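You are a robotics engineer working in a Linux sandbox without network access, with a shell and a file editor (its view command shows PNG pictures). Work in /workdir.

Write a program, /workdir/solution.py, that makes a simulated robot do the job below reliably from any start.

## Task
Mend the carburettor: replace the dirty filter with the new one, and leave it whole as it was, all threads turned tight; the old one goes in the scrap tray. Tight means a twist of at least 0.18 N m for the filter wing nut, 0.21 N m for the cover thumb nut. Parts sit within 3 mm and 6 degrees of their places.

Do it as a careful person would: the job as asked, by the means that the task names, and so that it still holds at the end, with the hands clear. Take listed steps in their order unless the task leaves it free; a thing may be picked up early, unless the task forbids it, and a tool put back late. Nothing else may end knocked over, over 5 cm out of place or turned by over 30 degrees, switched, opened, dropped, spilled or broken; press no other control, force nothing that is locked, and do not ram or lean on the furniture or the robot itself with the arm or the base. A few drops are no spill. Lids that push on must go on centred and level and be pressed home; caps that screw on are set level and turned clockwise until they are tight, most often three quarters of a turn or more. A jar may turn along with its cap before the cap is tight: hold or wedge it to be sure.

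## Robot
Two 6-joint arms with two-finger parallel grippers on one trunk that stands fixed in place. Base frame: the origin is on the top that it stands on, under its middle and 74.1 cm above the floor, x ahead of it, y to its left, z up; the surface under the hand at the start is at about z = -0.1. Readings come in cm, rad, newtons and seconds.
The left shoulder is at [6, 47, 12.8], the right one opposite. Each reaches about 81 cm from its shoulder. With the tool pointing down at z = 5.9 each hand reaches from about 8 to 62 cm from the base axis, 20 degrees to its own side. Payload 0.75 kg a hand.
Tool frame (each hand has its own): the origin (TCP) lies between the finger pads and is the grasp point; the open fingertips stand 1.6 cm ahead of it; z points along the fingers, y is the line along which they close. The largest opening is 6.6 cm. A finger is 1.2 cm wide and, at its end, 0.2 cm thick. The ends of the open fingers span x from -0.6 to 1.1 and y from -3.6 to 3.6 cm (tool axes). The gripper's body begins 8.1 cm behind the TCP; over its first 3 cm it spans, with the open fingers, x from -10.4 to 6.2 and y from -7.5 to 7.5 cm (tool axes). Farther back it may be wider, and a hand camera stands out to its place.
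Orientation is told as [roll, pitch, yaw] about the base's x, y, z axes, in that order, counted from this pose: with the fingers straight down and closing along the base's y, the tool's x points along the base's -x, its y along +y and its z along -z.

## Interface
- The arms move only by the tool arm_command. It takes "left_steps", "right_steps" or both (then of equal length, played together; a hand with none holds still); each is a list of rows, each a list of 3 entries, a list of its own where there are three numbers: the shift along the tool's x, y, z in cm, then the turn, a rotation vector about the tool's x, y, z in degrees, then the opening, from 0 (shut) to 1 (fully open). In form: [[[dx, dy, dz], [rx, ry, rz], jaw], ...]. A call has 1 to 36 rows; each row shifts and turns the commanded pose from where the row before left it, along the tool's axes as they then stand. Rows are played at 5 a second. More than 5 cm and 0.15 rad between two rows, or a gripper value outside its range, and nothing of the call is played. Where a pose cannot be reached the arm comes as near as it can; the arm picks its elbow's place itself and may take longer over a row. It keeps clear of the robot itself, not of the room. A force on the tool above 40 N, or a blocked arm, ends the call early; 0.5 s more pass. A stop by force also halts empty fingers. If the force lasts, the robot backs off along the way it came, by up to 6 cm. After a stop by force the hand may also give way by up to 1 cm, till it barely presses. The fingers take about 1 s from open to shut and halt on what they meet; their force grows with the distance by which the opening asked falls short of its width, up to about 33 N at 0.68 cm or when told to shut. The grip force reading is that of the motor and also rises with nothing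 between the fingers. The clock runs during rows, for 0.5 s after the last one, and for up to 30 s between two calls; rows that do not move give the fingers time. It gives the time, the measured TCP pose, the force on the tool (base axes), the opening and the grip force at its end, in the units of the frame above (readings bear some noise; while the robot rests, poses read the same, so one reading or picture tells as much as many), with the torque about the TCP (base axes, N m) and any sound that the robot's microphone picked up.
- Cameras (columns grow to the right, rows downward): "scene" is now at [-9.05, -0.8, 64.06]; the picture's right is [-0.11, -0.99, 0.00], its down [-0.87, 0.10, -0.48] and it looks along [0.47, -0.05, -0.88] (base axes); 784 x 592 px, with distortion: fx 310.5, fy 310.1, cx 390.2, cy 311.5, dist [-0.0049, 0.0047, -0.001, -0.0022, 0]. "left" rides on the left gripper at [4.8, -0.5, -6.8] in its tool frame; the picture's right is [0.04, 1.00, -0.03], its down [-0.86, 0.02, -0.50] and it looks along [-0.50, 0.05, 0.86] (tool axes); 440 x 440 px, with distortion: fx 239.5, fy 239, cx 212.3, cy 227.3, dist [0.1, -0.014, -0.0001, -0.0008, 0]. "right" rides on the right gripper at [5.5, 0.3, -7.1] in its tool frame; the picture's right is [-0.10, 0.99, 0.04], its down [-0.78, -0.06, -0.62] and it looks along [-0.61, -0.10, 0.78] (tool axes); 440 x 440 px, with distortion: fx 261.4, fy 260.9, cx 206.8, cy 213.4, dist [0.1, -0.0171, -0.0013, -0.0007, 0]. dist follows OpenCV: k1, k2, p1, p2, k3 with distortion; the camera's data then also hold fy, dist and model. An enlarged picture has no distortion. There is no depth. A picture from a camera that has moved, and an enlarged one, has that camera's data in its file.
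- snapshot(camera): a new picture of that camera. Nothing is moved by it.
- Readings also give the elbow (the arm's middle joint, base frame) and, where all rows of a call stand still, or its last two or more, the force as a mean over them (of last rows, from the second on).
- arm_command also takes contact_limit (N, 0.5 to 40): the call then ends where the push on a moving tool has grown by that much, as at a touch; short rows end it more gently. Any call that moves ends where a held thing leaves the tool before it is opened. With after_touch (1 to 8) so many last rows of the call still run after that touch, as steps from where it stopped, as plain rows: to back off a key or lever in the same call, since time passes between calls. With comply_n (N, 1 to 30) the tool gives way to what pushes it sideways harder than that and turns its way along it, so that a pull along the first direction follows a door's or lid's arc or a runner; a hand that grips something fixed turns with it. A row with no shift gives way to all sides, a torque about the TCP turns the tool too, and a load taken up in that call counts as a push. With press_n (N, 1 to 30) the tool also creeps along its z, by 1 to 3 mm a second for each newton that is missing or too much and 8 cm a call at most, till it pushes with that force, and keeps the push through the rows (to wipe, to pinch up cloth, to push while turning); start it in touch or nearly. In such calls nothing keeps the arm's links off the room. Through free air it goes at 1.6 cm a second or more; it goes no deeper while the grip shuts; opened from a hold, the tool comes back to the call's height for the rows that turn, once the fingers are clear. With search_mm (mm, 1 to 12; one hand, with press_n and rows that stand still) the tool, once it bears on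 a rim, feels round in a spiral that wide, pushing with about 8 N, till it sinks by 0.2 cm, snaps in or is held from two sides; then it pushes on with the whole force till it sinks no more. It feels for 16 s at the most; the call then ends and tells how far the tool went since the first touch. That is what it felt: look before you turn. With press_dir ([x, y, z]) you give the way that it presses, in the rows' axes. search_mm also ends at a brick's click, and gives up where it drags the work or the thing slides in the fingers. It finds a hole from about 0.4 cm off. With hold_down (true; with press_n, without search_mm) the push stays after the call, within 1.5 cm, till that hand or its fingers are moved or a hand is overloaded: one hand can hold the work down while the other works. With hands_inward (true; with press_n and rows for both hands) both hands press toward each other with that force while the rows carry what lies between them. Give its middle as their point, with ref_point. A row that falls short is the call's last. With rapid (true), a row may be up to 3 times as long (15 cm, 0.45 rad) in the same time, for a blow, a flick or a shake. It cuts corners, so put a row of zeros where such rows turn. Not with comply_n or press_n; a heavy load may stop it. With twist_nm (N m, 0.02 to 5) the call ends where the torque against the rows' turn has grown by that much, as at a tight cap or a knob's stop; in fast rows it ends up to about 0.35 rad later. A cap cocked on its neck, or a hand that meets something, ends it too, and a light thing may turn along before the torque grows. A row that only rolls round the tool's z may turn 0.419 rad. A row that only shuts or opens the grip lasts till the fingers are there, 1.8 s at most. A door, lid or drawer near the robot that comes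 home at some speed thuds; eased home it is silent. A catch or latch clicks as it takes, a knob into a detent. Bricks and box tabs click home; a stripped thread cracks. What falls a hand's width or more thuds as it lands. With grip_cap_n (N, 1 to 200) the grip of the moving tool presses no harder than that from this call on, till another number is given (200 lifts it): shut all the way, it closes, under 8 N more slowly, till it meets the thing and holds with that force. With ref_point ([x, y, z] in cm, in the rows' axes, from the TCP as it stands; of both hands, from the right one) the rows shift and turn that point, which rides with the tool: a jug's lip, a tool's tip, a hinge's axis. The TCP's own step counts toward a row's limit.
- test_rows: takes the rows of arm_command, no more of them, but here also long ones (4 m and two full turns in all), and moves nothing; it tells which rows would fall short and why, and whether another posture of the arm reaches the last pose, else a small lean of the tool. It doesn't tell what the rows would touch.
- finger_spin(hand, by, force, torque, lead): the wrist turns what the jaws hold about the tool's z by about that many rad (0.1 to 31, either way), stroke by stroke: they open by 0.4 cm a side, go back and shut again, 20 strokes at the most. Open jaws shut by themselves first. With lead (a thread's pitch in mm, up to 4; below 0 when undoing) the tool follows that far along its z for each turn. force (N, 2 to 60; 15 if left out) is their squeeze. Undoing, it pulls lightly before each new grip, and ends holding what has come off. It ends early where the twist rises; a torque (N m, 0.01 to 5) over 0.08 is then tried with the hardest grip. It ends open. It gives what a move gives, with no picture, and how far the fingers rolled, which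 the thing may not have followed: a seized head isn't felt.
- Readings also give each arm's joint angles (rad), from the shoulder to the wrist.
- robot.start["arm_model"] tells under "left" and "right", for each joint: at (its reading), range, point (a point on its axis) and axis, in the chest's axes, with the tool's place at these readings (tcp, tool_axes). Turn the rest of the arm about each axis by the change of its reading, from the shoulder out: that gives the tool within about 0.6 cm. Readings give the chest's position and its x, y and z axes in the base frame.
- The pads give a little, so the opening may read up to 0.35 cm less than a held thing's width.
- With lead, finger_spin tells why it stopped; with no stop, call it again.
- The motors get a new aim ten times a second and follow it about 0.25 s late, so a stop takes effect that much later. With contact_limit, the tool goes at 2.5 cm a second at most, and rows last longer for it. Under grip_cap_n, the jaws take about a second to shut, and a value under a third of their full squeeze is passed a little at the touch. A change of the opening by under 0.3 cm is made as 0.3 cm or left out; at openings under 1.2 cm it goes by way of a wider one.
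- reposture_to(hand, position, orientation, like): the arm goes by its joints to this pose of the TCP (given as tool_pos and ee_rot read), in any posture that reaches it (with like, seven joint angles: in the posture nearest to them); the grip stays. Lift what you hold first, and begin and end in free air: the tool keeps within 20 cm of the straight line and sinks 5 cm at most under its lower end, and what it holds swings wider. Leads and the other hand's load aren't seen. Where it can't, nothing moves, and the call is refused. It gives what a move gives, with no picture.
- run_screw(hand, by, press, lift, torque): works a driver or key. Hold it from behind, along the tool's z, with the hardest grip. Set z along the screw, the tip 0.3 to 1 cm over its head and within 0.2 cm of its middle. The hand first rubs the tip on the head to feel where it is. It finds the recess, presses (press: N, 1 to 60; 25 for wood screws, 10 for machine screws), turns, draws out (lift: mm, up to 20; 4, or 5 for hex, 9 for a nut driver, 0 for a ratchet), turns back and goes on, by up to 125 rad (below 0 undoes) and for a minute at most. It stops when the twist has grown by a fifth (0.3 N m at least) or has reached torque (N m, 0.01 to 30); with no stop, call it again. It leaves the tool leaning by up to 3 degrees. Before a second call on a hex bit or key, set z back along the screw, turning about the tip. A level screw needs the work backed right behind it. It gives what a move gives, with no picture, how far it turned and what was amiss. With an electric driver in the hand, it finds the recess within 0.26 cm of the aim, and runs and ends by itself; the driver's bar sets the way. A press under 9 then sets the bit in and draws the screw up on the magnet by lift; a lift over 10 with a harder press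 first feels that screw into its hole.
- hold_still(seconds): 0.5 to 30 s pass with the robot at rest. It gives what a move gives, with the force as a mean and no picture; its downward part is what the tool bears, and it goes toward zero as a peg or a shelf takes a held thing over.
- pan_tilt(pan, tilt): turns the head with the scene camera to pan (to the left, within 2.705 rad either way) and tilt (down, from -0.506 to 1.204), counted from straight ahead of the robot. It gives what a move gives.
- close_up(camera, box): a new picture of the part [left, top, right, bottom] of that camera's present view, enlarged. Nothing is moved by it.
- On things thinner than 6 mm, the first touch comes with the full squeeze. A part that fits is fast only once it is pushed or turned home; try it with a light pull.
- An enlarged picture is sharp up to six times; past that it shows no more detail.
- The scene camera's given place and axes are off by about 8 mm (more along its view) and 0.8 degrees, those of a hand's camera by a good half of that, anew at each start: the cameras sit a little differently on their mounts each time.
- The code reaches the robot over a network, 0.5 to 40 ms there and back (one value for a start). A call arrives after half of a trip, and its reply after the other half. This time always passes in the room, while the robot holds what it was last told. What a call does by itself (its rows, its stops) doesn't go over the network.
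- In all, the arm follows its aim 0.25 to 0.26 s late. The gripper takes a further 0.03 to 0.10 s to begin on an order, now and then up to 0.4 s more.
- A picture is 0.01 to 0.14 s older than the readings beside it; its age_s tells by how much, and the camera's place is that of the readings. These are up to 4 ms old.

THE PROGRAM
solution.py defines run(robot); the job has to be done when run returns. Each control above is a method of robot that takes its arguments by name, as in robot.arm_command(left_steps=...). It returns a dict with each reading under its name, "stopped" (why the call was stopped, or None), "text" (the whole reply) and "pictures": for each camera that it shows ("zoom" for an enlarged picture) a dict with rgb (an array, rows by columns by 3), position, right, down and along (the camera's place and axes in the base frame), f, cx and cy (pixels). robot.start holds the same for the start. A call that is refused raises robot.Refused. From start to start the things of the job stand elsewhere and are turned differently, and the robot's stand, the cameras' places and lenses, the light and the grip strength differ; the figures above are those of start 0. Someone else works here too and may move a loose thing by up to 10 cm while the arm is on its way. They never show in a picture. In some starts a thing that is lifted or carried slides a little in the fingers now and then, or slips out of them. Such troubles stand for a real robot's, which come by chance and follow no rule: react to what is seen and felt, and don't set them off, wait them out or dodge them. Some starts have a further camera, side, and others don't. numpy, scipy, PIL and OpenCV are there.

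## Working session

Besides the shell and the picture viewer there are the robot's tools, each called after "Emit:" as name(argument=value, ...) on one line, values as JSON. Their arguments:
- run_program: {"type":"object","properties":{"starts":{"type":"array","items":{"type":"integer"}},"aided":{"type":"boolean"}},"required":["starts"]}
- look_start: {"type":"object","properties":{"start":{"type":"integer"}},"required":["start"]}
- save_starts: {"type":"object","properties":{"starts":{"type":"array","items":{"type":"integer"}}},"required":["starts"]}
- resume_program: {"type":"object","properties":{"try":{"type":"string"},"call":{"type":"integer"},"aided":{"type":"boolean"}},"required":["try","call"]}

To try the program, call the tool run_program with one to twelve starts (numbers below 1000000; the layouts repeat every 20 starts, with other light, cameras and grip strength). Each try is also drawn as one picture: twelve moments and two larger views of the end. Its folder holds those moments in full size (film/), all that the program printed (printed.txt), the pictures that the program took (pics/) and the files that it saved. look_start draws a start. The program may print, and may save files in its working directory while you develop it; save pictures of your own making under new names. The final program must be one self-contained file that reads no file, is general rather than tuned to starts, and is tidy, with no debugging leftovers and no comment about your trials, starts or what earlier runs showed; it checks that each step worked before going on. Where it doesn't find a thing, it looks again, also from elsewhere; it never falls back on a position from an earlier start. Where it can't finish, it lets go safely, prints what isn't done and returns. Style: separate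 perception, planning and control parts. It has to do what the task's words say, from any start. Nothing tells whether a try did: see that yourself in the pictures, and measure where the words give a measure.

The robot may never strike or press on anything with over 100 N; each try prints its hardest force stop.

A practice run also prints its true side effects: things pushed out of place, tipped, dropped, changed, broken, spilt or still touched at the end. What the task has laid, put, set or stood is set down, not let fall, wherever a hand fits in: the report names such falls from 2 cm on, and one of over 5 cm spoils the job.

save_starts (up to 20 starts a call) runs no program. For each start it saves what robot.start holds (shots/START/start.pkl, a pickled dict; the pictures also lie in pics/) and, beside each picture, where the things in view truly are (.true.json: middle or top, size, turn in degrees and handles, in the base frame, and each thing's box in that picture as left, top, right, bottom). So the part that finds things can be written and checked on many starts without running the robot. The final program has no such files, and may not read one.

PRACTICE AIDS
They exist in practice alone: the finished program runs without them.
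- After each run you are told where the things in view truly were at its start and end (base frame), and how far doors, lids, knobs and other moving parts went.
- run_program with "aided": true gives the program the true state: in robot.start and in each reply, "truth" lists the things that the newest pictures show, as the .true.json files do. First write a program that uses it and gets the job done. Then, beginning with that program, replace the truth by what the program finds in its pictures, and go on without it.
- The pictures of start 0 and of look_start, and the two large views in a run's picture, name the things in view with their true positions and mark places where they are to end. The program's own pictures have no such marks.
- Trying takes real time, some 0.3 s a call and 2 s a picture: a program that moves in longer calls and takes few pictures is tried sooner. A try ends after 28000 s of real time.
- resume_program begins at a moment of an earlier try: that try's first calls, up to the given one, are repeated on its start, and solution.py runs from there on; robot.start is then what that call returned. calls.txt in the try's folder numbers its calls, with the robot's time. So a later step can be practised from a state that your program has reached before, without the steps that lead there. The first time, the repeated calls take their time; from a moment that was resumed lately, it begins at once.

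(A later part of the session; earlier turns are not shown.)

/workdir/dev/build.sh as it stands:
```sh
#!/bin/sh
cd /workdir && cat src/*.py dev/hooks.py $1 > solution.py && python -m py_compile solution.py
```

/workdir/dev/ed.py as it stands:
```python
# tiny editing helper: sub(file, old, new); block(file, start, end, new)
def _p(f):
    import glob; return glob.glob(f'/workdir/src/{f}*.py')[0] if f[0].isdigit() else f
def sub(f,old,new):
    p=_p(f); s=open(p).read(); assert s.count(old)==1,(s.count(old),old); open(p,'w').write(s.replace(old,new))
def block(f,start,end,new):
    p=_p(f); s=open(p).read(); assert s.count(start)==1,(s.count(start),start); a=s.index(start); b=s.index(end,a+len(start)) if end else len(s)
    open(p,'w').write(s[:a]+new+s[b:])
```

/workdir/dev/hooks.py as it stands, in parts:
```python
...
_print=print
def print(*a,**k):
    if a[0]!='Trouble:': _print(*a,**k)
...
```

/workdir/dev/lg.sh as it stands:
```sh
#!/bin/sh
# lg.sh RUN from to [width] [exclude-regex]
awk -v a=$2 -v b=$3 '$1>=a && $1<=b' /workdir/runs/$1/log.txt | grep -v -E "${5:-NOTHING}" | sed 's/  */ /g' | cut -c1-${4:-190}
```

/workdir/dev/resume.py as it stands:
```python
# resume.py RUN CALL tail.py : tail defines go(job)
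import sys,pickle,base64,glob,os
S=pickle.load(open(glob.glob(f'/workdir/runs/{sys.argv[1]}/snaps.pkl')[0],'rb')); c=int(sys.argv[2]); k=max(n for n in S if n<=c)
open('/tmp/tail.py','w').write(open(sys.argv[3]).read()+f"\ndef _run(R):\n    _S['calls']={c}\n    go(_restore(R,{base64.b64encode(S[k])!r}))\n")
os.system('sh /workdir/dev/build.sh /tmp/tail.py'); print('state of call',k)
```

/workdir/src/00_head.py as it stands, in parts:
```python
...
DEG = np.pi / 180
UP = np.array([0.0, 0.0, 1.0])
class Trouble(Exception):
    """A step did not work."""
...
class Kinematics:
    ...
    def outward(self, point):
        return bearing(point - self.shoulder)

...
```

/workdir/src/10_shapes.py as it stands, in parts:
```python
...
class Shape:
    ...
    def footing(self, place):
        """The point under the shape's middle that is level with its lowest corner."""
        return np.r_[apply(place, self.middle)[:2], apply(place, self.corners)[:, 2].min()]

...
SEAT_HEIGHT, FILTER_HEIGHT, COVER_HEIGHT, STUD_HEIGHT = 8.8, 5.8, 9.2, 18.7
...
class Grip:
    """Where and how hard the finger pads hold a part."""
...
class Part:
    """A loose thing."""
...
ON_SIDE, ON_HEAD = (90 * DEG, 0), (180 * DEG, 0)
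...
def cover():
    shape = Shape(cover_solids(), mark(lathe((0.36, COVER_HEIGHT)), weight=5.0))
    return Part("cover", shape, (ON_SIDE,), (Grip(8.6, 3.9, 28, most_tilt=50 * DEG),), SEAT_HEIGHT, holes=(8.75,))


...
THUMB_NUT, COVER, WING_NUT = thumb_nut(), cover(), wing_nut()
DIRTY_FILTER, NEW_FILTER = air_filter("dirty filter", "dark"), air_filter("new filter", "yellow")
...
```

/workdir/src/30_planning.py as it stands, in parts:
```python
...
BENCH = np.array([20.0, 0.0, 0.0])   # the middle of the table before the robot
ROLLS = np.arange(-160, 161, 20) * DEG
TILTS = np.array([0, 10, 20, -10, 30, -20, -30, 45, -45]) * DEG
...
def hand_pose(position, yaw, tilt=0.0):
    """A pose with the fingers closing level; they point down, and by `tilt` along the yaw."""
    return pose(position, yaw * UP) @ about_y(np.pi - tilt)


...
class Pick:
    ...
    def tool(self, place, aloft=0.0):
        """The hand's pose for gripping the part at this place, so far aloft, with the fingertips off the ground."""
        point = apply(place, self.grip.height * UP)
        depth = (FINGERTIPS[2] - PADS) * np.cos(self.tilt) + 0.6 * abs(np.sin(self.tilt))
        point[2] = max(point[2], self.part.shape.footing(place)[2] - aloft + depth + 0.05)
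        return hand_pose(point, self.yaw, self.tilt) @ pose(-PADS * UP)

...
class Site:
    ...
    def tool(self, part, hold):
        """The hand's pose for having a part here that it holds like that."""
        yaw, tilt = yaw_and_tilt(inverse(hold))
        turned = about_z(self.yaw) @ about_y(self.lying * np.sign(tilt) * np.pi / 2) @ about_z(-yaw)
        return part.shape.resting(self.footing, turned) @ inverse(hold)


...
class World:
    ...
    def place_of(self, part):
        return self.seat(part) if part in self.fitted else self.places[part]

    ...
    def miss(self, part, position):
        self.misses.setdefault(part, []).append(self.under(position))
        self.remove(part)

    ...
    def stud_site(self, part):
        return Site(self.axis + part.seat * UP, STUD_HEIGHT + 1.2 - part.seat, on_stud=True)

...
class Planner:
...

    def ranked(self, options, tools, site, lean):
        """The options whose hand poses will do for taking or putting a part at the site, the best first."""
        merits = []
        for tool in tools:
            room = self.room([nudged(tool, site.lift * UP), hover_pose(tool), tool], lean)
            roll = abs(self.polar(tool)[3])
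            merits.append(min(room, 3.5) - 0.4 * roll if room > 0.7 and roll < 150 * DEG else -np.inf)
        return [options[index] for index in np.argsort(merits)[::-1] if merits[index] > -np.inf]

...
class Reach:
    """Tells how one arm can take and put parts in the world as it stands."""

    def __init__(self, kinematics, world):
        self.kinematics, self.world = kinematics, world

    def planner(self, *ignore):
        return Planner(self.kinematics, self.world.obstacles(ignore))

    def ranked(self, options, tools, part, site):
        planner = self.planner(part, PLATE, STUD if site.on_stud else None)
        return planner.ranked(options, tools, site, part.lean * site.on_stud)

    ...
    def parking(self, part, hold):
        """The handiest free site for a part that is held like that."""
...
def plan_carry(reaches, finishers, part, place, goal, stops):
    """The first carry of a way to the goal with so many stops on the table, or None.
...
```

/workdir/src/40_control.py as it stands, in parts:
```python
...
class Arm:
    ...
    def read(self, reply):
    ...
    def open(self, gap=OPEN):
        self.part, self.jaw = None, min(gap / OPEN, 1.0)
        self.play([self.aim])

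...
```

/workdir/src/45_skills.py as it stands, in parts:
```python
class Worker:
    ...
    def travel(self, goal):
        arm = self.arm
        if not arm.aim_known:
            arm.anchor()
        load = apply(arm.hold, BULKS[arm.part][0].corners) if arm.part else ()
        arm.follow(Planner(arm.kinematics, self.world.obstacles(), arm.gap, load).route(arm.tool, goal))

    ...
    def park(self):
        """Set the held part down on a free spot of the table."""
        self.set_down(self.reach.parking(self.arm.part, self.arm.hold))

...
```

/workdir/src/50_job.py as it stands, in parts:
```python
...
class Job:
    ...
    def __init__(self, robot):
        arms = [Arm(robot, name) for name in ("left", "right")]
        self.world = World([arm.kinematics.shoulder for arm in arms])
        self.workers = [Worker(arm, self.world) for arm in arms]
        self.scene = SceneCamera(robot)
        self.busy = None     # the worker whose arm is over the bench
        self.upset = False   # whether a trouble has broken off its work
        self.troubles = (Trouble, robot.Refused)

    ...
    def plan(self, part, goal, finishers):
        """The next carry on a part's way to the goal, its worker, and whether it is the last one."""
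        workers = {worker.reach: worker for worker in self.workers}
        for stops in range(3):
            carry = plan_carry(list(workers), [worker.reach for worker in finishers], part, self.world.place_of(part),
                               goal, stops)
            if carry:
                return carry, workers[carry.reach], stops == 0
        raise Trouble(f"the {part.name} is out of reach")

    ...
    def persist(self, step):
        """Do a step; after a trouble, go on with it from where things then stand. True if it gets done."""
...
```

```bash
cd /workdir && cat > /tmp/e8.py <<'EOF'
exec(open('/workdir/dev/ed.py').read())
sub('10','''    return Part("cover", shape, (ON_SIDE,), (Grip(8.6, 3.9, 28, most_tilt=50 * DEG),), SEAT_HEIGHT, holes=(8.75,))''','''    grips = (Grip(8.6, 3.9, 28, most_tilt=50 * DEG), Grip(8.85, 3.9, most_tilt=95 * DEG, firm=False))
    return Part("cover", shape, (ON_SIDE,), grips, SEAT_HEIGHT, holes=(8.75,))''')
sub('30','def ranked(self, options, tools, site, lean):','def ranked(self, options, tools, site, lean, margin):')
sub('30','if room > 0.7 and','if room > margin and')
block('30','''    """Tells how one arm can take''','    def planner(','''    """Tells how one arm can take and put parts in the world as it stands, with a margin to all else."""

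    def __init__(self, kinematics, world, margin=MARGINS[0]):
        self.kinematics, self.world, self.margin = kinematics, world, margin

''')
sub('30','part.lean * site.on_stud)','part.lean * site.on_stud, self.margin)')
sub('30','ROLLS = np.arange','MARGINS = (0.7, -0.3)   # to the oversized obstacles: as a rule, and at a pinch\nROLLS = np.arange')
block('50','        workers = {worker.reach: worker','        raise Trouble(f"the {part.name} is out of reach','''        for margin, stops in itertools.product(MARGINS, range(3)):
            workers = {Reach(worker.arm.kinematics, self.world, margin): worker for worker in self.workers}
            last = [reach for reach, worker in workers.items() if worker in finishers]
            carry = plan_carry(list(workers), last, part, self.world.place_of(part), goal, stops)
            if carry:
                return carry, workers[carry.reach], stops == 0
''')
EOF
python /tmp/e8.py; cat > /tmp/t1.py <<'EOF'
def go(job):
    Job.TRIES=3
    print(job.persist(partial(job.put_on,COVER)))
EOF
python dev/resume.py 033_start152 667 /tmp/t1.py
```

```text
state of call 663
```

Emit:
resume_program(try="033_start152", call=667, aided=true)

```text
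start 152: the program ran to its end; ended at 1184 s after 99 calls; force stops 0; side effects: none; picture: runs/034_start152/film.png
truly, at the start (base frame, cm): new filter middle [3.0, 13.8, 2.3], turned -144.0 degrees; filter cover middle [11.5, 5.3, 12.8], turned -90.0 degrees; cover thumb nut middle [11.5, 5.3, 18.3], turned 54.0 degrees; scrap tray top [3.7, -25.0, -0.2], turned -90.0 degrees; leaflet middle [37.9, 4.6, 12.6], turned -90.0 degrees; scrap tray middle [3.7, -25.0, 1.0], turned -90.0 degrees
truly, at the end (base frame, cm): new filter middle [11.4, 5.3, 11.1], turned -173.0 degrees; filter cover middle [11.5, 5.3, 12.8], turned 164.0 degrees; cover thumb nut middle [8.8, 24.3, 0.2], turned 46.0 degrees; dirty filter middle [3.6, -25.2, 2.7], turned -36.0 degrees; leaflet middle [38.1, 4.6, 12.6], turned -91.0 degrees; scrap tray middle [3.7, -24.8, 1.0], turned -90.0 degrees
CRASH AttributeError("'Reach' object has no attribute 'margin'") ['picks:return self.ranked(picks, [pick.tool(place) for pick in picks], part, self.world.sit', 'ranked:return planner.ranked(options, tools, site, part.lean * site.on_stud, self.margin)']
peak 13 cpu 6 ["766:'Reach' object has no attribute 'margin'"]
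```

```bash
cd /workdir && sh dev/lg.sh 034_start152 0 999 230 | head -40; cat >> dev/hooks.py <<'EOF'
Reach.margin=0.7
EOF
```

```text
 667 0 back_off
 672 1046 locate[0.7s] #672 TRAY 0.63 d [-0.47 0.87 -0.] [2.07 -24.99 -0.63] yaw 91 lean [1.68 -0.37] <T new f [11.4, 5.3, 11.1] y-173 t0> <T cover [25.6, 27.8, 3.7] y9 t90> <T thumb [8.8, 24.3, 0.2] y46 t0> <T dirty [3.6, -25.2, 
 673 1046 locate[0.6s] #673 THUMB_NUT 0.75 d [-1.24 -0.14 0.] [7.84 23.79 -0.58] yaw 81 lean [0. -0.] <T wing [11.5, 5.3, 14.8] y-89 t0>
 674 1046 locate[1.4s] #674 COVER 0.82 d [-0.04 -0.01 -0.01] [23.98 31.65 3.67] yaw -78 lean [8.73 -81.27]
 675 1046 locate[0.1s] #675 DIRTY_FILTER 0.82 d [-0.38 0.68 -0.04] [2.06 -25.31 -0.01] yaw 52 lean [-0.05 0.]
 675 1046 put_on cover
 675 1046 fetch cover Site[10.03 4.82 8.22] y0 (left)
 675 1046 take Pick(cover w3.9 y-81 t-30)
 677 1056 locate[0.0s] #677 COVER none <T leafl [37.9, 4.6, 12.6] y-90 t0>
 677 1056 locate[1.2s] #677 COVER 0.81 d [3.74 4.3 -0.13] [23.85 31.4 3.59] yaw -82 lean [8.58 -81.28]
 680 1060 . settle (2) | l [15.26 17.82 4.51] y-81 t -29.9 F [0.7 -2.3 0.4] M -0.04 gap 6.55 <T cover [25.8, 27.9, 3.7] y9 t89> <T leafl [38.1, 4.6, 12.6] y-91 t0>
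 681 1062 . shut (1) | l [15.22 17.89 4.55] y-81 t -30.2 F [-0.4 -0.7 0.8] M 0.05 gap 3.89 <T cover [25.6, 27.9, 3.7] y8 t89>
 682 1064 set_down Site[27. 36. -0.58] lying y12 <T cover [25.7, 27.7, 6.6] y7 t89>
 685 1075 locate[0.0s] #685 COVER 0.82 d [-0.13 0.14 0.15] [22.54 35.29 6.76] yaw -141 lean [78.37 11.61] v HOLD [7.58 0.1 5.57] yaw -179 lean [-59.26 -1.06] v <T cover [27.7, 37.0, 6.5] y104 t91>
 693 1081 . lower (8) True | l [21.27 32.2 4.58] y13 t -30.6 F [0.3 1.3 12.4] M 0.03 gap 3.89 foot [12.58 30.27 4.42] <T cover [27.8, 36.8, 3.7] y104 t91>
 696 1085 take Pick(cover w3.9 y192 t45) <T cover [27.4, 37.5, 3.7] y103 t90>
 700 1102 locate[0.0s] #700 COVER 0.88 d [-0.37 0.75 0.07] [22.24 35.8 3.79] yaw -73 lean [77.47 12.53]
 700 1102 take Pick(cover w3.9 y193 t45)
 702 1103 locate[0.0s] #702 COVER 0.88 d [-0.01 0.06 0.11] [22.23 35.86 3.9] yaw -69 lean [77.35 12.65]
 703 1105 . settle (0) | l [20.94 33.02 4.44] y-167 t 44.7 F [1.7 0.7 2.9] M 0.01 gap 6.61
 704 1106 . shut (1) | l [20.88 33. 4.35] y-168 t 45.0 F [3.1 0.6 4.5] M 0.05 gap 3.89 <T cover [27.4, 37.6, 3.7] y104 t90>
 705 1108 set_down Site[27. 36. -0.58] y12 <T cover [27.6, 37.6, 6.6] y103 t89>
 709 1126 locate[0.0s] #709 COVER 0.82 d [-0.16 0.05 -0.] [27.07 36.27 2.46] yaw -166 lean [0.59 -1.15] HOLD [-6.29 0.14 7.2] yaw -2 lean [44.39 -1.07] v <T cover [27.8, 37.0, 6.9] y-142 t1>
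 717 1132 . lower (8) True | l [16.99 31.14 9.05] y12 t -44.3 F [2. -0.9 9.9] M -0.07 gap 3.89 foot [17.1 31.12 0.15] <T cover [27.8, 36.7, 4.0] y-143 t1>
 720 1136 take Pick(cover w3.9 y-28 t0) <T cover [27.8, 36.7, 4.0] y-143 t0>
 722 1139 locate[0.0s] #722 COVER 0.86 d [-0.12 -0.02 0.18] [26.99 35.93 -0.4] yaw -167 lean [0.03 -0.07]
 723 1142 . settle (0) | l [16.98 31.03 8.84] y-28 t 0.0 F [0.6 -0.2 2.4] M 0.01 gap 6.58
 724 1143 . shut (1) | l [16.99 31.01 8.79] y-28 t -0.1 F [-2.1 0. 6.6] M 0.12 gap 3.89
 725 1145 fit Site[10.03 4.82 8.22] y-85 <T cover [27.8, 36.6, 7.0] y-143 t0>
 725 1145 slip_on Site[10.03 4.82 8.22] y-85 0.35
 728 1154 locate[0.0s] #728 COVER 0.84 d [-0.05 0.02 -0.01] [9.93 4.82 19.19] yaw 136 lean [-0.51 -0.54] HOLD [0.08 0.04 9.52] yaw -40 lean [-0.07 -0.5] v <T cover [11.3, 5.4, 23.8] y164 t0> <T scrap [3.7, -24.8, 1.0] y-90 t0>
 730 1156 . settle (2) | l [0.08 -0.06 28.08] y-84 t 0.0 F [0.2 -3.4 -0.1] M -0.11 gap 3.86 foot [0.07 0.03 19.46] <T cover [11.5, 5.4, 23.4] y164 t0>
 762 1180 . lower (32) True | l [0.05 -0.23 17.43] y-84 t 0.6 F [-1. -2.6 11.6] M 0.07 gap 3.86 foot [0.01 -0.24 8.81] <T cover [11.5, 5.3, 12.8] y164 t0>
 763 1180 locate[0.0s] #763 COVER 0.80 d [-0.04 0.17 0.02] [10. 4.75 8.25] yaw 138 lean [0.19 -0.5] HOLD [0.25 0.01 9.49] yaw -42 lean [-1.15 -0.36] v
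 766 1184 is_seated cover
 766 1184 !! is_seated AttributeError 'Reach' object has no attribute 'margin'
 766 1184 Traceback (most recent call last):
```

View /workdir/runs/034_start152/film.png

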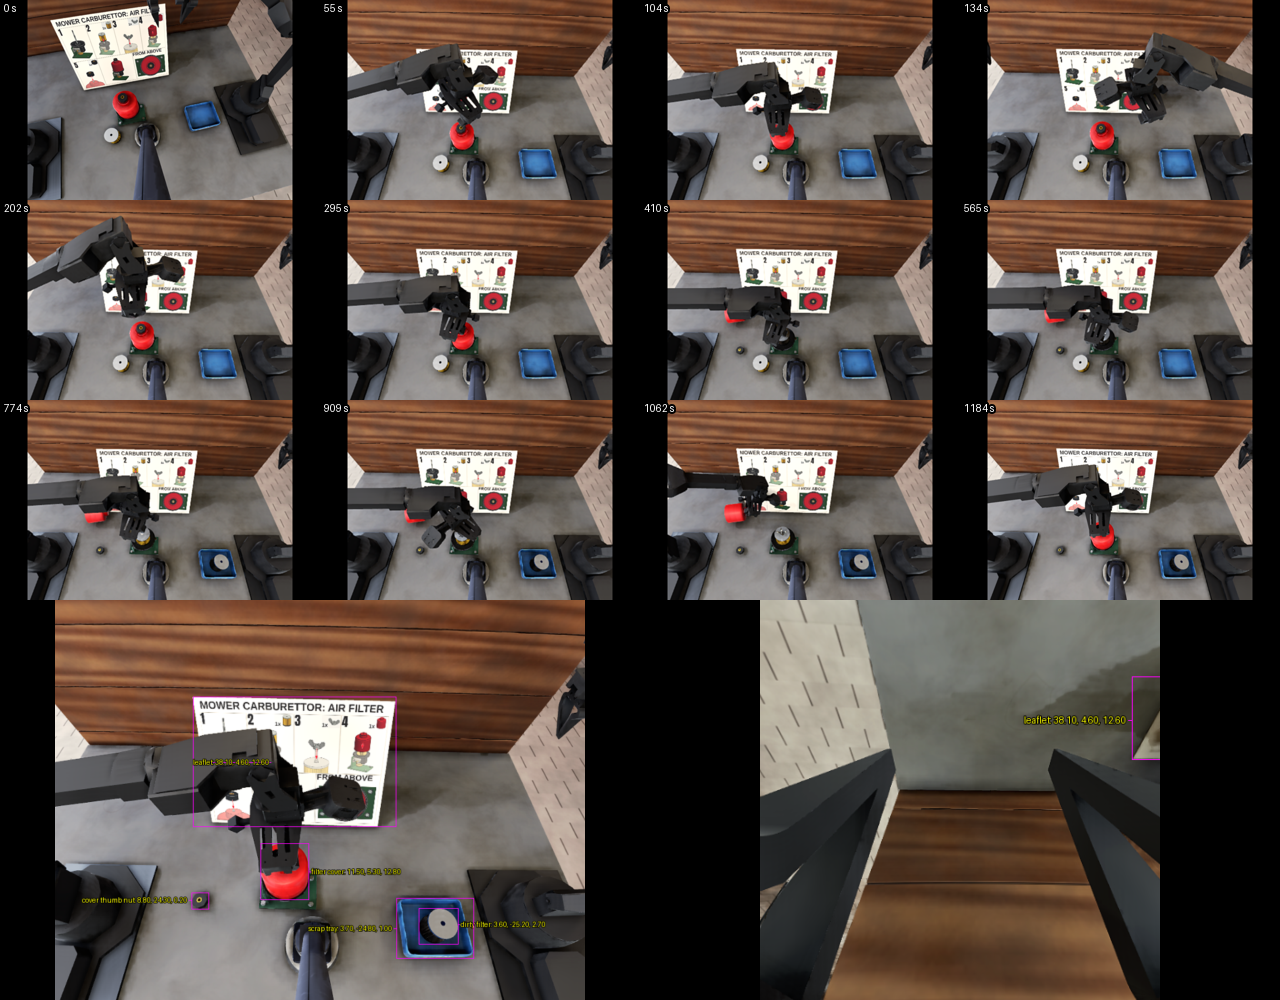

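```bash
cd /workdir && grep -m1 "put_on new" runs/033_start140/log.txt runs/033_start149/log.txt | cut -c1-80; cat > dev/drops.py <<'EOF'
def go(job):
    Job.TRIES=4; rng=np.random.default_rng(SEED); w=job.world; f=job.fitter
    key={THUMB_NUT:'cover thumb nut',WING_NUT:'filter wing nut',NEW_FILTER:'new filter',COVER:'filter cover'}
    for part in PARTS:
        get=partial(job.fetch,part,w.stud_site(part),[f])
        if f.arm.part and f.arm.part is not part: f.park()
        if not f.arm.part and not job.persist(get): continue
        site=f.reach.parking(part,f.arm.hold)
        f.travel(hand_pose(site.footing+rng.uniform(10,18)*UP,f.arm.kinematics.outward(site.footing)+rng.uniform(-1.2,1.2),rng.uniform(25,50)*DEG))
        f.arm.open(); w.miss(part,f.arm.tool[:3,3]); job.upset=True; _S['troubles']=[]; c=_S['calls']
        ok=job.persist(partial(job.find,part)); t=_S['truth'].get(key[part]); pl=w.places.get(part)
        ok=ok and job.persist(get)
        _print(part.name,c,t,'seen',pl is not None and (part.shape.footing(pl)[:2].round(1).tolist(),round(np.arccos(pl[2,2])/DEG)),'OK' if ok else 'FAIL',_S['calls']-c,_S['troubles'])
        if not ok: job.persist(job.withdraw); PARTS[:]=[p if p is not part else None for p in PARTS]
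        while None in PARTS[PARTS.index(None) if None in PARTS else 0:]: return
    _S['troubles']=[]
EOF
(echo "SEED=1; PARTS=[NEW_FILTER]*2+[THUMB_NUT]*4+[WING_NUT]*5"; cat dev/drops.py) > /tmp/t1.py; python dev/resume.py 033_start140 $(grep -m1 "put_on new" runs/033_start140/log.txt | awk '{print $1}') /tmp/t1.py
```

```text
runs/033_start140/log.txt: 383  612 put_on new filter
runs/033_start149/log.txt: 343  573 put_on new filter
state of call 382
```

Emit:
resume_program(try="033_start140", call=383, aided=true)

```text
start 140: the program ran to its end; ended at 810 s after 107 calls; force stops 0; side effects: none; picture: runs/035_start140/film.png
truly, at the start (base frame, cm): new filter middle [17.5, 2.0, 2.8], turned 49.0 degrees; filter cover middle [30.7, 7.7, 13.3], turned -93.0 degrees; cover thumb nut middle [30.7, 7.7, 18.8], turned 178.0 degrees; scrap tray top [23.3, -22.6, 0.3], turned -91.0 degrees; leaflet middle [47.5, 7.2, 13.2], turned -96.0 degrees; scrap tray middle [23.3, -22.6, 1.5], turned -91.0 degrees
truly, at the end (base frame, cm): new filter middle [17.8, 18.4, 2.8], turned -50.0 degrees; filter cover middle [5.7, 21.3, 4.5], turned -126.0 degrees; filter wing nut middle [26.3, 33.6, 0.8], turned -56.0 degrees; cover thumb nut middle [28.5, 17.3, 0.7], turned 124.0 degrees; dirty filter middle [23.4, -22.6, 3.2], turned -107.0 degrees; scrap tray top [23.4, -22.5, 0.3], turned -91.0 degrees; scrap tray middle [23.4, -22.5, 1.5], turned -91.0 degrees
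new filter 394 ([20.7, 16.0, 2.8], 121.0, 0) seen ([20.6, 15.1], 0) OK 15 []
new filter 411 ([16.8, 13.6, 2.8], 85.0, 0) seen ([16.7, 12.7], 1) OK 17 []
thumb nut 451 ([28.5, 17.3, 0.7], 124.0, 180) seen ([-4.5, -1.4], 90) FAIL 33 ['466:the thumb nut is out of reach', '472:the thumb nut is out of reach', '478:the thumb nut is out of reach', '484:the thumb nut is out of reach']
peak 14 cpu 75 ['466:the thumb nut is out of reach', '472:the thumb nut is out of reach', '478:the thumb nut is out of reach', '484:the thumb nut is out of reach']
```

```bash
cd /workdir && wc -l src/*.py && cat src/00_head.py src/10_shapes.py
```

```text
  144 src/00_head.py
  216 src/10_shapes.py
  273 src/20_perception.py
  380 src/30_planning.py
  216 src/40_control.py
  288 src/45_skills.py
  227 src/50_job.py
 1744 total
"""Change the air filter of a mower carburettor with a two-armed robot.

The file has five parts: models (the arms' kinematics and the things' shapes),
perception (shapes fitted to pictures, calibration of the arms), planning (clear
hand poses, routes and parking places), control (one arm's moves) and the job.
Lengths are in cm, angles in rad, poses are 4 x 4 matrices in the base frame.
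"""
import itertools
from dataclasses import dataclass, field, replace
from functools import partial

import cv2
import numpy as np
from scipy.optimize import least_squares
from scipy.spatial import ConvexHull
from scipy.spatial.transform import Rotation

DEG = np.pi / 180
UP = np.array([0.0, 0.0, 1.0])


class Trouble(Exception):
    """A step did not work."""


class Dropped(Trouble):
    """The held part has left the fingers."""

    def __init__(self, part, position):
        super().__init__(f"the {part.name} slipped from the fingers")
        self.part, self.position = part, position


# ======================================================================================
# Models: poses and kinematics
# ======================================================================================

def pose(position=(0, 0, 0), turn=(0, 0, 0)):
    """The pose at a position, turned by a rotation vector."""
    matrix = np.eye(4)
    matrix[:3, :3] = cv2.Rodrigues(np.array(turn, float))[0]
    matrix[:3, 3] = position
    return matrix


def about_y(angle):
    return pose(turn=(0, angle, 0))


def about_z(angle):
    return pose(turn=(0, 0, angle))


def inverse(matrix):
    return np.linalg.inv(matrix)


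def apply(matrix, points):
    return np.asarray(points, float) @ matrix[:3, :3].T + matrix[:3, 3]


def turn_of(matrix):
    return Rotation.from_matrix(matrix[:3, :3]).as_rotvec()


def nudged(matrix, shift=(0, 0, 0), turn=(0, 0, 0)):
    """The pose shifted, and turned about its own origin, along the base's axes."""
    result = pose(turn=turn) @ matrix
    result[:3, 3] = matrix[:3, 3] + shift
    return result


def norm(vectors):
    return np.linalg.norm(vectors, axis=-1)


def bearing(vector):
    return np.arctan2(vector[1], vector[0])


def heading(angle):
    return np.array([np.cos(angle), np.sin(angle), 0.0])


def wrap(angle, period=2 * np.pi):
    return (angle + period / 2) % period - period / 2


def jacobian(function, x, step=1e-5):
    value = function(x)
    return np.array([(function(x + step * e) - value) / step for e in np.eye(len(x))]).T


class Kinematics:
    """One arm: nominal, as the robot reads it, and true, as calibrated."""

    UPPER_ARM, FOREARM, HAND = 30.585, 30.0, 20.0
    ELBOW_CRANK = 0.196
    LOWEST = np.array([-2.9, -1.4, 0.24, -2.8, 0.25, -2.92])
    HIGHEST = np.array([2.9, 1.36, 2.7, 2.8, 2.17, 2.92])

    def __init__(self, shoulder):
        self.shoulder = shoulder
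        self.offsets = np.zeros(6)
        self.shift = np.zeros(3)
        self.camera_error = np.eye(4)

    def nominal_pose(self, q):
        elbow = pose(self.shoulder, q[0] * UP) @ about_y(q[1])
        wrist = elbow @ pose(self.UPPER_ARM * UP, (0, q[2], 0)) @ pose(self.FOREARM * UP, q[3] * UP)
        return wrist @ about_y(q[4]) @ pose(self.HAND * UP, q[5] * UP)

    def nominal_joints(self, tool):
        a, b = self.UPPER_ARM, self.FOREARM
        wrist = tool[:3, 3] - self.HAND * tool[:3, 2] - self.shoulder
        span = np.clip(norm(wrist), 1.0, a + b - 1e-3)
        pitch = np.arccos(wrist[2] / norm(wrist)) - np.arccos((a * a + span ** 2 - b * b) / (2 * a * span))
        bend = np.arccos((span ** 2 - a * a - b * b) / (2 * a * b))
        m = (about_z(bearing(wrist)) @ about_y(pitch + bend)).T @ tool
        return np.array([bearing(wrist), pitch, bend, np.arctan2(m[1, 2], m[0, 2]),
                         np.arccos(np.clip(m[2, 2], -1, 1)), np.arctan2(m[2, 1], -m[2, 0])])

    def true_pose(self, q):
        return pose(self.shift) @ self.nominal_pose(q + self.offsets)

    def true_joints(self, tool):
        return self.nominal_joints(pose(-self.shift) @ tool) - self.offsets

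    def reaches(self, tool):
        q = self.true_joints(tool)
        return bool(np.all(q > self.LOWEST) and np.all(q < self.HIGHEST))

    def outward(self, point):
        return bearing(point - self.shoulder)

    def within_reach(self, tool, most_lean):
        """The pose, leant outward about the TCP no more than it takes to reach it; None if that fails."""
        sideways = heading(self.outward(tool[:3, 3]) - np.pi / 2)
        leant = (nudged(tool, turn=lean * sideways) for lean in np.arange(0, most_lean + 1e-6, DEG))
        return next(filter(self.reaches, leant), None)

    def true_camera(self, q, given):
        """Where the hand's camera truly is when the robot gives its pose as `given`."""
        return self.true_pose(q) @ self.camera_error @ inverse(self.nominal_pose(q)) @ given


# ======================================================================================
# Models: shapes of the things
# ======================================================================================

def lathe(*profile, sides=40):
    """Corners of a body of revolution from (radius, height) pairs."""
    angles = np.arange(sides) * 2 * np.pi / sides
    return np.array([(r * np.cos(a), r * np.sin(a), z) for r, z in profile for a in angles])


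def cylinder(radius, bottom, top, sides=40):
    return lathe((radius, bottom), (radius, top), sides=sides)


def slab(outline, thickness):
    """Corners of an outline in the x-z plane, thickened along y."""
    return np.array([(x, side * thickness / 2, z) for x, z in outline for side in (-1, 1)])


def rectangle(length, width, height):
    return np.array([(x * length / 2, y * width / 2, height) for x, y in ((1, 1), (-1, 1), (-1, -1), (1, -1))])


def box(length, width, height):
    return np.vstack([rectangle(length, width, 0), rectangle(length, width, height)])


class Solid:
    """A convex body, with a colour if it has a dependable one."""

    def __init__(self, corners, colour=None):
        hull = ConvexHull(corners)
        self.corners, self.colour = corners, colour
        self.planes = np.unique(hull.equations.round(6), axis=0)
        self.edges = []
        for face, neighbours in enumerate(hull.neighbors):
            for opposite, other in enumerate(neighbours):
                a, b = hull.equations[[face, other], :3]
                if face < other and a @ b < 1 - 1e-6:
                    start, end = corners[np.delete(hull.simplices[face], opposite)]
                    self.edges.append((start, end, a, b, a @ b < 0.75, 1.0))

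    def entry(self, eye, rays):
        """At what multiple of each ray it enters the body; infinite if it misses."""
        along = rays @ self.planes[:, :3].T + 1e-12
        crossing = -(self.planes[:, :3] @ eye + self.planes[:, 3] + 0.02) / along
        enter = np.where(along < 0, crossing, 0).max(axis=1)
        leave = np.where(along > 0, crossing, np.inf).min(axis=1)
        return np.where(enter < leave, enter, np.inf)


def mark(loop, facing=1, weight=3.0):
    """Edges of a closed line, such as a hole's rim, on an upper or a lower face."""
    return [(a, b, facing * UP, facing * UP, True, weight) for a, b in zip(loop, np.roll(loop, 1, axis=0))]


class Shape:
    """A thing made of solids; its origin is the middle of its foot.

    `period` is the turn about its axis after which it looks the same, 0 if it is round.
    """

    def __init__(self, solids, marks=(), period=0.0):
        self.solids, self.period = solids, period
        edges = [edge for solid in solids for edge in solid.edges] + list(marks)
        self.starts, self.ends, self.faces_a, self.faces_b, self.sharp, self.weights = map(np.array, zip(*edges))
        self.corners = np.vstack([solid.corners for solid in solids])
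        low, high = self.corners.min(axis=0), self.corners.max(axis=0)
        self.middle, self.size, self.height = (low + high) / 2, (high - low).max(), high[2]

    def footing(self, place):
        """The point under the shape's middle that is level with its lowest corner."""
        return np.r_[apply(place, self.middle)[:2], apply(place, self.corners)[:, 2].min()]

    def resting(self, footing, turned):
        """The shape's place when it is turned like this and rests on the footing."""
        return pose(footing - self.footing(turned)) @ turned

    def entries(self, eye, points):
        return np.array([solid.entry(eye, points - eye) for solid in self.solids])

    def hides(self, eye, points):
        return self.entries(eye, points).min(axis=0) < 1

    def outline(self, eye, count):
        """Points and directions of the edges that are seen from the eye."""
        front_a = np.sum((eye - self.starts) * self.faces_a, axis=1) > 0
        front_b = np.sum((eye - self.starts) * self.faces_b, axis=1) > 0
        drawn = (front_a != front_b) | (self.sharp & front_a)
        starts, spans = self.starts[drawn], (self.ends - self.starts)[drawn]
        lengths = self.weights[drawn] * norm(np.cross(starts - eye, spans)) / norm(starts - eye) ** 2
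        spread = np.interp((np.arange(count) + 0.5) / count * lengths.sum(),
                           np.r_[0, np.cumsum(lengths)], np.arange(len(lengths) + 1))
        index = spread.astype(int)
        points = starts[index] + (spread - index)[:, None] * spans[index]
        seen = ~self.hides(eye, points)
        return points[seen], spans[index][seen]

    def patches(self, eye):
        """For each colour, surface points of that colour that are seen from the eye."""
        patches = {}
        for index, solid in enumerate(self.solids):
            if solid.colour:
                picks = solid.corners[np.arange(24) * 37 % len(solid.corners)]
                middle = solid.corners.mean(axis=0)
                inside = middle + np.linspace(0.3, 0.85, 24)[:, None] * (picks - middle)
                entries = self.entries(eye, inside)
                first = entries.argmin(axis=0) == index
                if first.sum() >= 3:
                    patches[solid.colour] = eye + (inside - eye)[first] * entries[index, first, None]
        return patches


SEAT_HEIGHT, FILTER_HEIGHT, COVER_HEIGHT, STUD_HEIGHT = 8.8, 5.8, 9.2, 18.7
FINGERTIPS = np.array([0.0, 0.0, 1.6])   # in the tool's frame
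FULL_GRIP = 200                          # N: a cap that leaves the grip its whole strength


@dataclass(frozen=True)
class Grip:
    """Where and how hard the finger pads hold a part."""
    height: float              # over the part's foot
    width: float
    force: float = FULL_GRIP
    yaw: float = None          # of the hand against the part, where it matters
    most_tilt: float = np.pi   # of the hand against the part's axis
    firm: bool = True          # whether the part can be fitted with it


@dataclass(frozen=True, eq=False)
class Part:
    """A loose thing."""
    name: str
    shape: Shape
    tumbles: tuple = ()     # how else it can rest: by what angle it is tipped, and rolled about its axis
    grips: tuple = ()       # the first is for fitting it, the last for picking it up when it lies
    seat: float = 0.0       # height of its foot over the table when it is fitted
    holes: tuple = (0.0,)   # heights over its foot of the holes that the stud must find
    pitch: float = 0.0      # of its thread, if it is a nut

    @property
    def lean(self):
        """How far it may lean on the stud."""
        return 5 * DEG if self.pitch else 0.0

    def rests(self, footing):
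        """The places in which it can rest on a footing, the upright one first."""
        return [self.shape.resting(footing, about_y(tip) @ about_z(roll)) for tip, roll in ((0, 0), *self.tumbles)]

    def turning_grip(self, way):
        """The grip for turning it clockwise (1) or back (-1)."""
        return [grip for grip in self.grips if grip.firm][0 if way > 0 else -1]


ON_SIDE, ON_HEAD = (90 * DEG, 0), (180 * DEG, 0)


def thumb_nut_solids(foot=0.0):
    return [Solid(lathe((1.5, 0.25), (1.59, 0.33), (1.59, 1.52), (1.42, 1.6), sides=10) + foot * UP),
            Solid(cylinder(1.245, foot, foot + 0.5))]


def brass_ring(height, facing=1):
    return mark(lathe((0.535, height)), facing) + mark(lathe((0.335, height)), facing, 1.5)


def cover_solids(foot=0.0):
    return [Solid(lathe((4.3, 0), (4.3, 6.7), (4.2, 7.12), (3.9, 7.38), (2.0, 7.6)) + foot * UP, "red"),
            Solid(lathe((2.0, 7.6), (2.0, 9.1), (1.9, COVER_HEIGHT)) + foot * UP)]


def thumb_nut():
    shape = Shape(thumb_nut_solids(), brass_ring(1.6) + brass_ring(0, -1), period=36 * DEG)
    return Part("thumb nut", shape, (ON_SIDE, ON_HEAD), (Grip(1.05, 2.95),), SEAT_HEIGHT + COVER_HEIGHT, pitch=0.1)


def cover():
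    shape = Shape(cover_solids(), mark(lathe((0.36, COVER_HEIGHT)), weight=5.0))
    grips = (Grip(8.6, 3.9, 28, most_tilt=50 * DEG), Grip(8.85, 3.9, most_tilt=95 * DEG, firm=False))
    return Part("cover", shape, (ON_SIDE,), grips, SEAT_HEIGHT, holes=(8.75,))


def wing_nut():
    wing = slab([(0.7, 0.15), (0.9, 0.15), (1.7, 0.7), (1.9, 1.25), (1.8, 1.6), (1.4, 1.7), (1, 1.5), (0.7, 0.9)], 0.3)
    shape = Shape([Solid(cylinder(0.8, 0, 0.8)), Solid(wing), Solid(wing * (-1, 1, 1))],
                  mark(lathe((0.425, 0.8))) + mark(lathe((0.425, 0)), -1), period=np.pi)
    tumbles = ((90 * DEG, 71 * DEG), (90 * DEG, 109 * DEG), (126 * DEG, 90 * DEG))
    by_hub = [Grip(0.5, 1.42, yaw=side * 22.5 * DEG) for side in (-1, 1)]
    by_wing_tips = Grip(1.15, 3.65, 15, yaw=90 * DEG, firm=False)
    return Part("wing nut", shape, tumbles, (*by_hub, by_wing_tips), SEAT_HEIGHT + FILTER_HEIGHT, pitch=0.125)


def air_filter(name, colour):
    shape = Shape([Solid(cylinder(2.8, 0, 0.5)), Solid(cylinder(2.7, 0.4, 5.4), colour),
                   Solid(cylinder(2.8, 5.3, FILTER_HEIGHT))],
                  mark(lathe((0.45, FILTER_HEIGHT)), 1, 5.0) + mark(lathe((0.45, 0)), -1, 5.0))
    return Part(name, shape, (ON_SIDE,), (Grip(4.4, 5.5, 18),), SEAT_HEIGHT, holes=(0.0, 5.3))


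def fingers_shape(gap):
    """The two fingers in the tool's frame, a little oversized, as they hide things from the camera."""
    sections = ((1.85, -0.8, 0.8, 0.5), (-3.0, -2.1, 2.2, 2.4), (-6.0, -2.9, 3.6, 2.8))
    finger = np.array([(x, gap / 2 + y, z) for z, left, right, thick in sections
                       for x in (left, right) for y in (0, thick)])
    return Shape([Solid(finger), Solid(finger * (1, -1, 1))])


THUMB_NUT, COVER, WING_NUT = thumb_nut(), cover(), wing_nut()
DIRTY_FILTER, NEW_FILTER = air_filter("dirty filter", "dark"), air_filter("new filter", "yellow")
TRAY = Part("scrap tray", Shape([Solid(box(13, 11, 3.2), "blue")], mark(rectangle(12, 10, 3.2), 1, 0.5), period=np.pi))
DISH = Solid(cylinder(4.72, 8.4, 9.4))
CARBURETTOR = Shape([DISH, *cover_solids(SEAT_HEIGHT), *thumb_nut_solids(18.03)], brass_ring(19.63), period=36 * DEG)
BARE_STUD = Shape([DISH, Solid(cylinder(0.34, SEAT_HEIGHT, STUD_HEIGHT, sides=12))])
LEAFLET = Shape([Solid(slab([(0, 0.3), (15, 26.3), (0.1, 0.3)], 42))], period=2 * np.pi)
```

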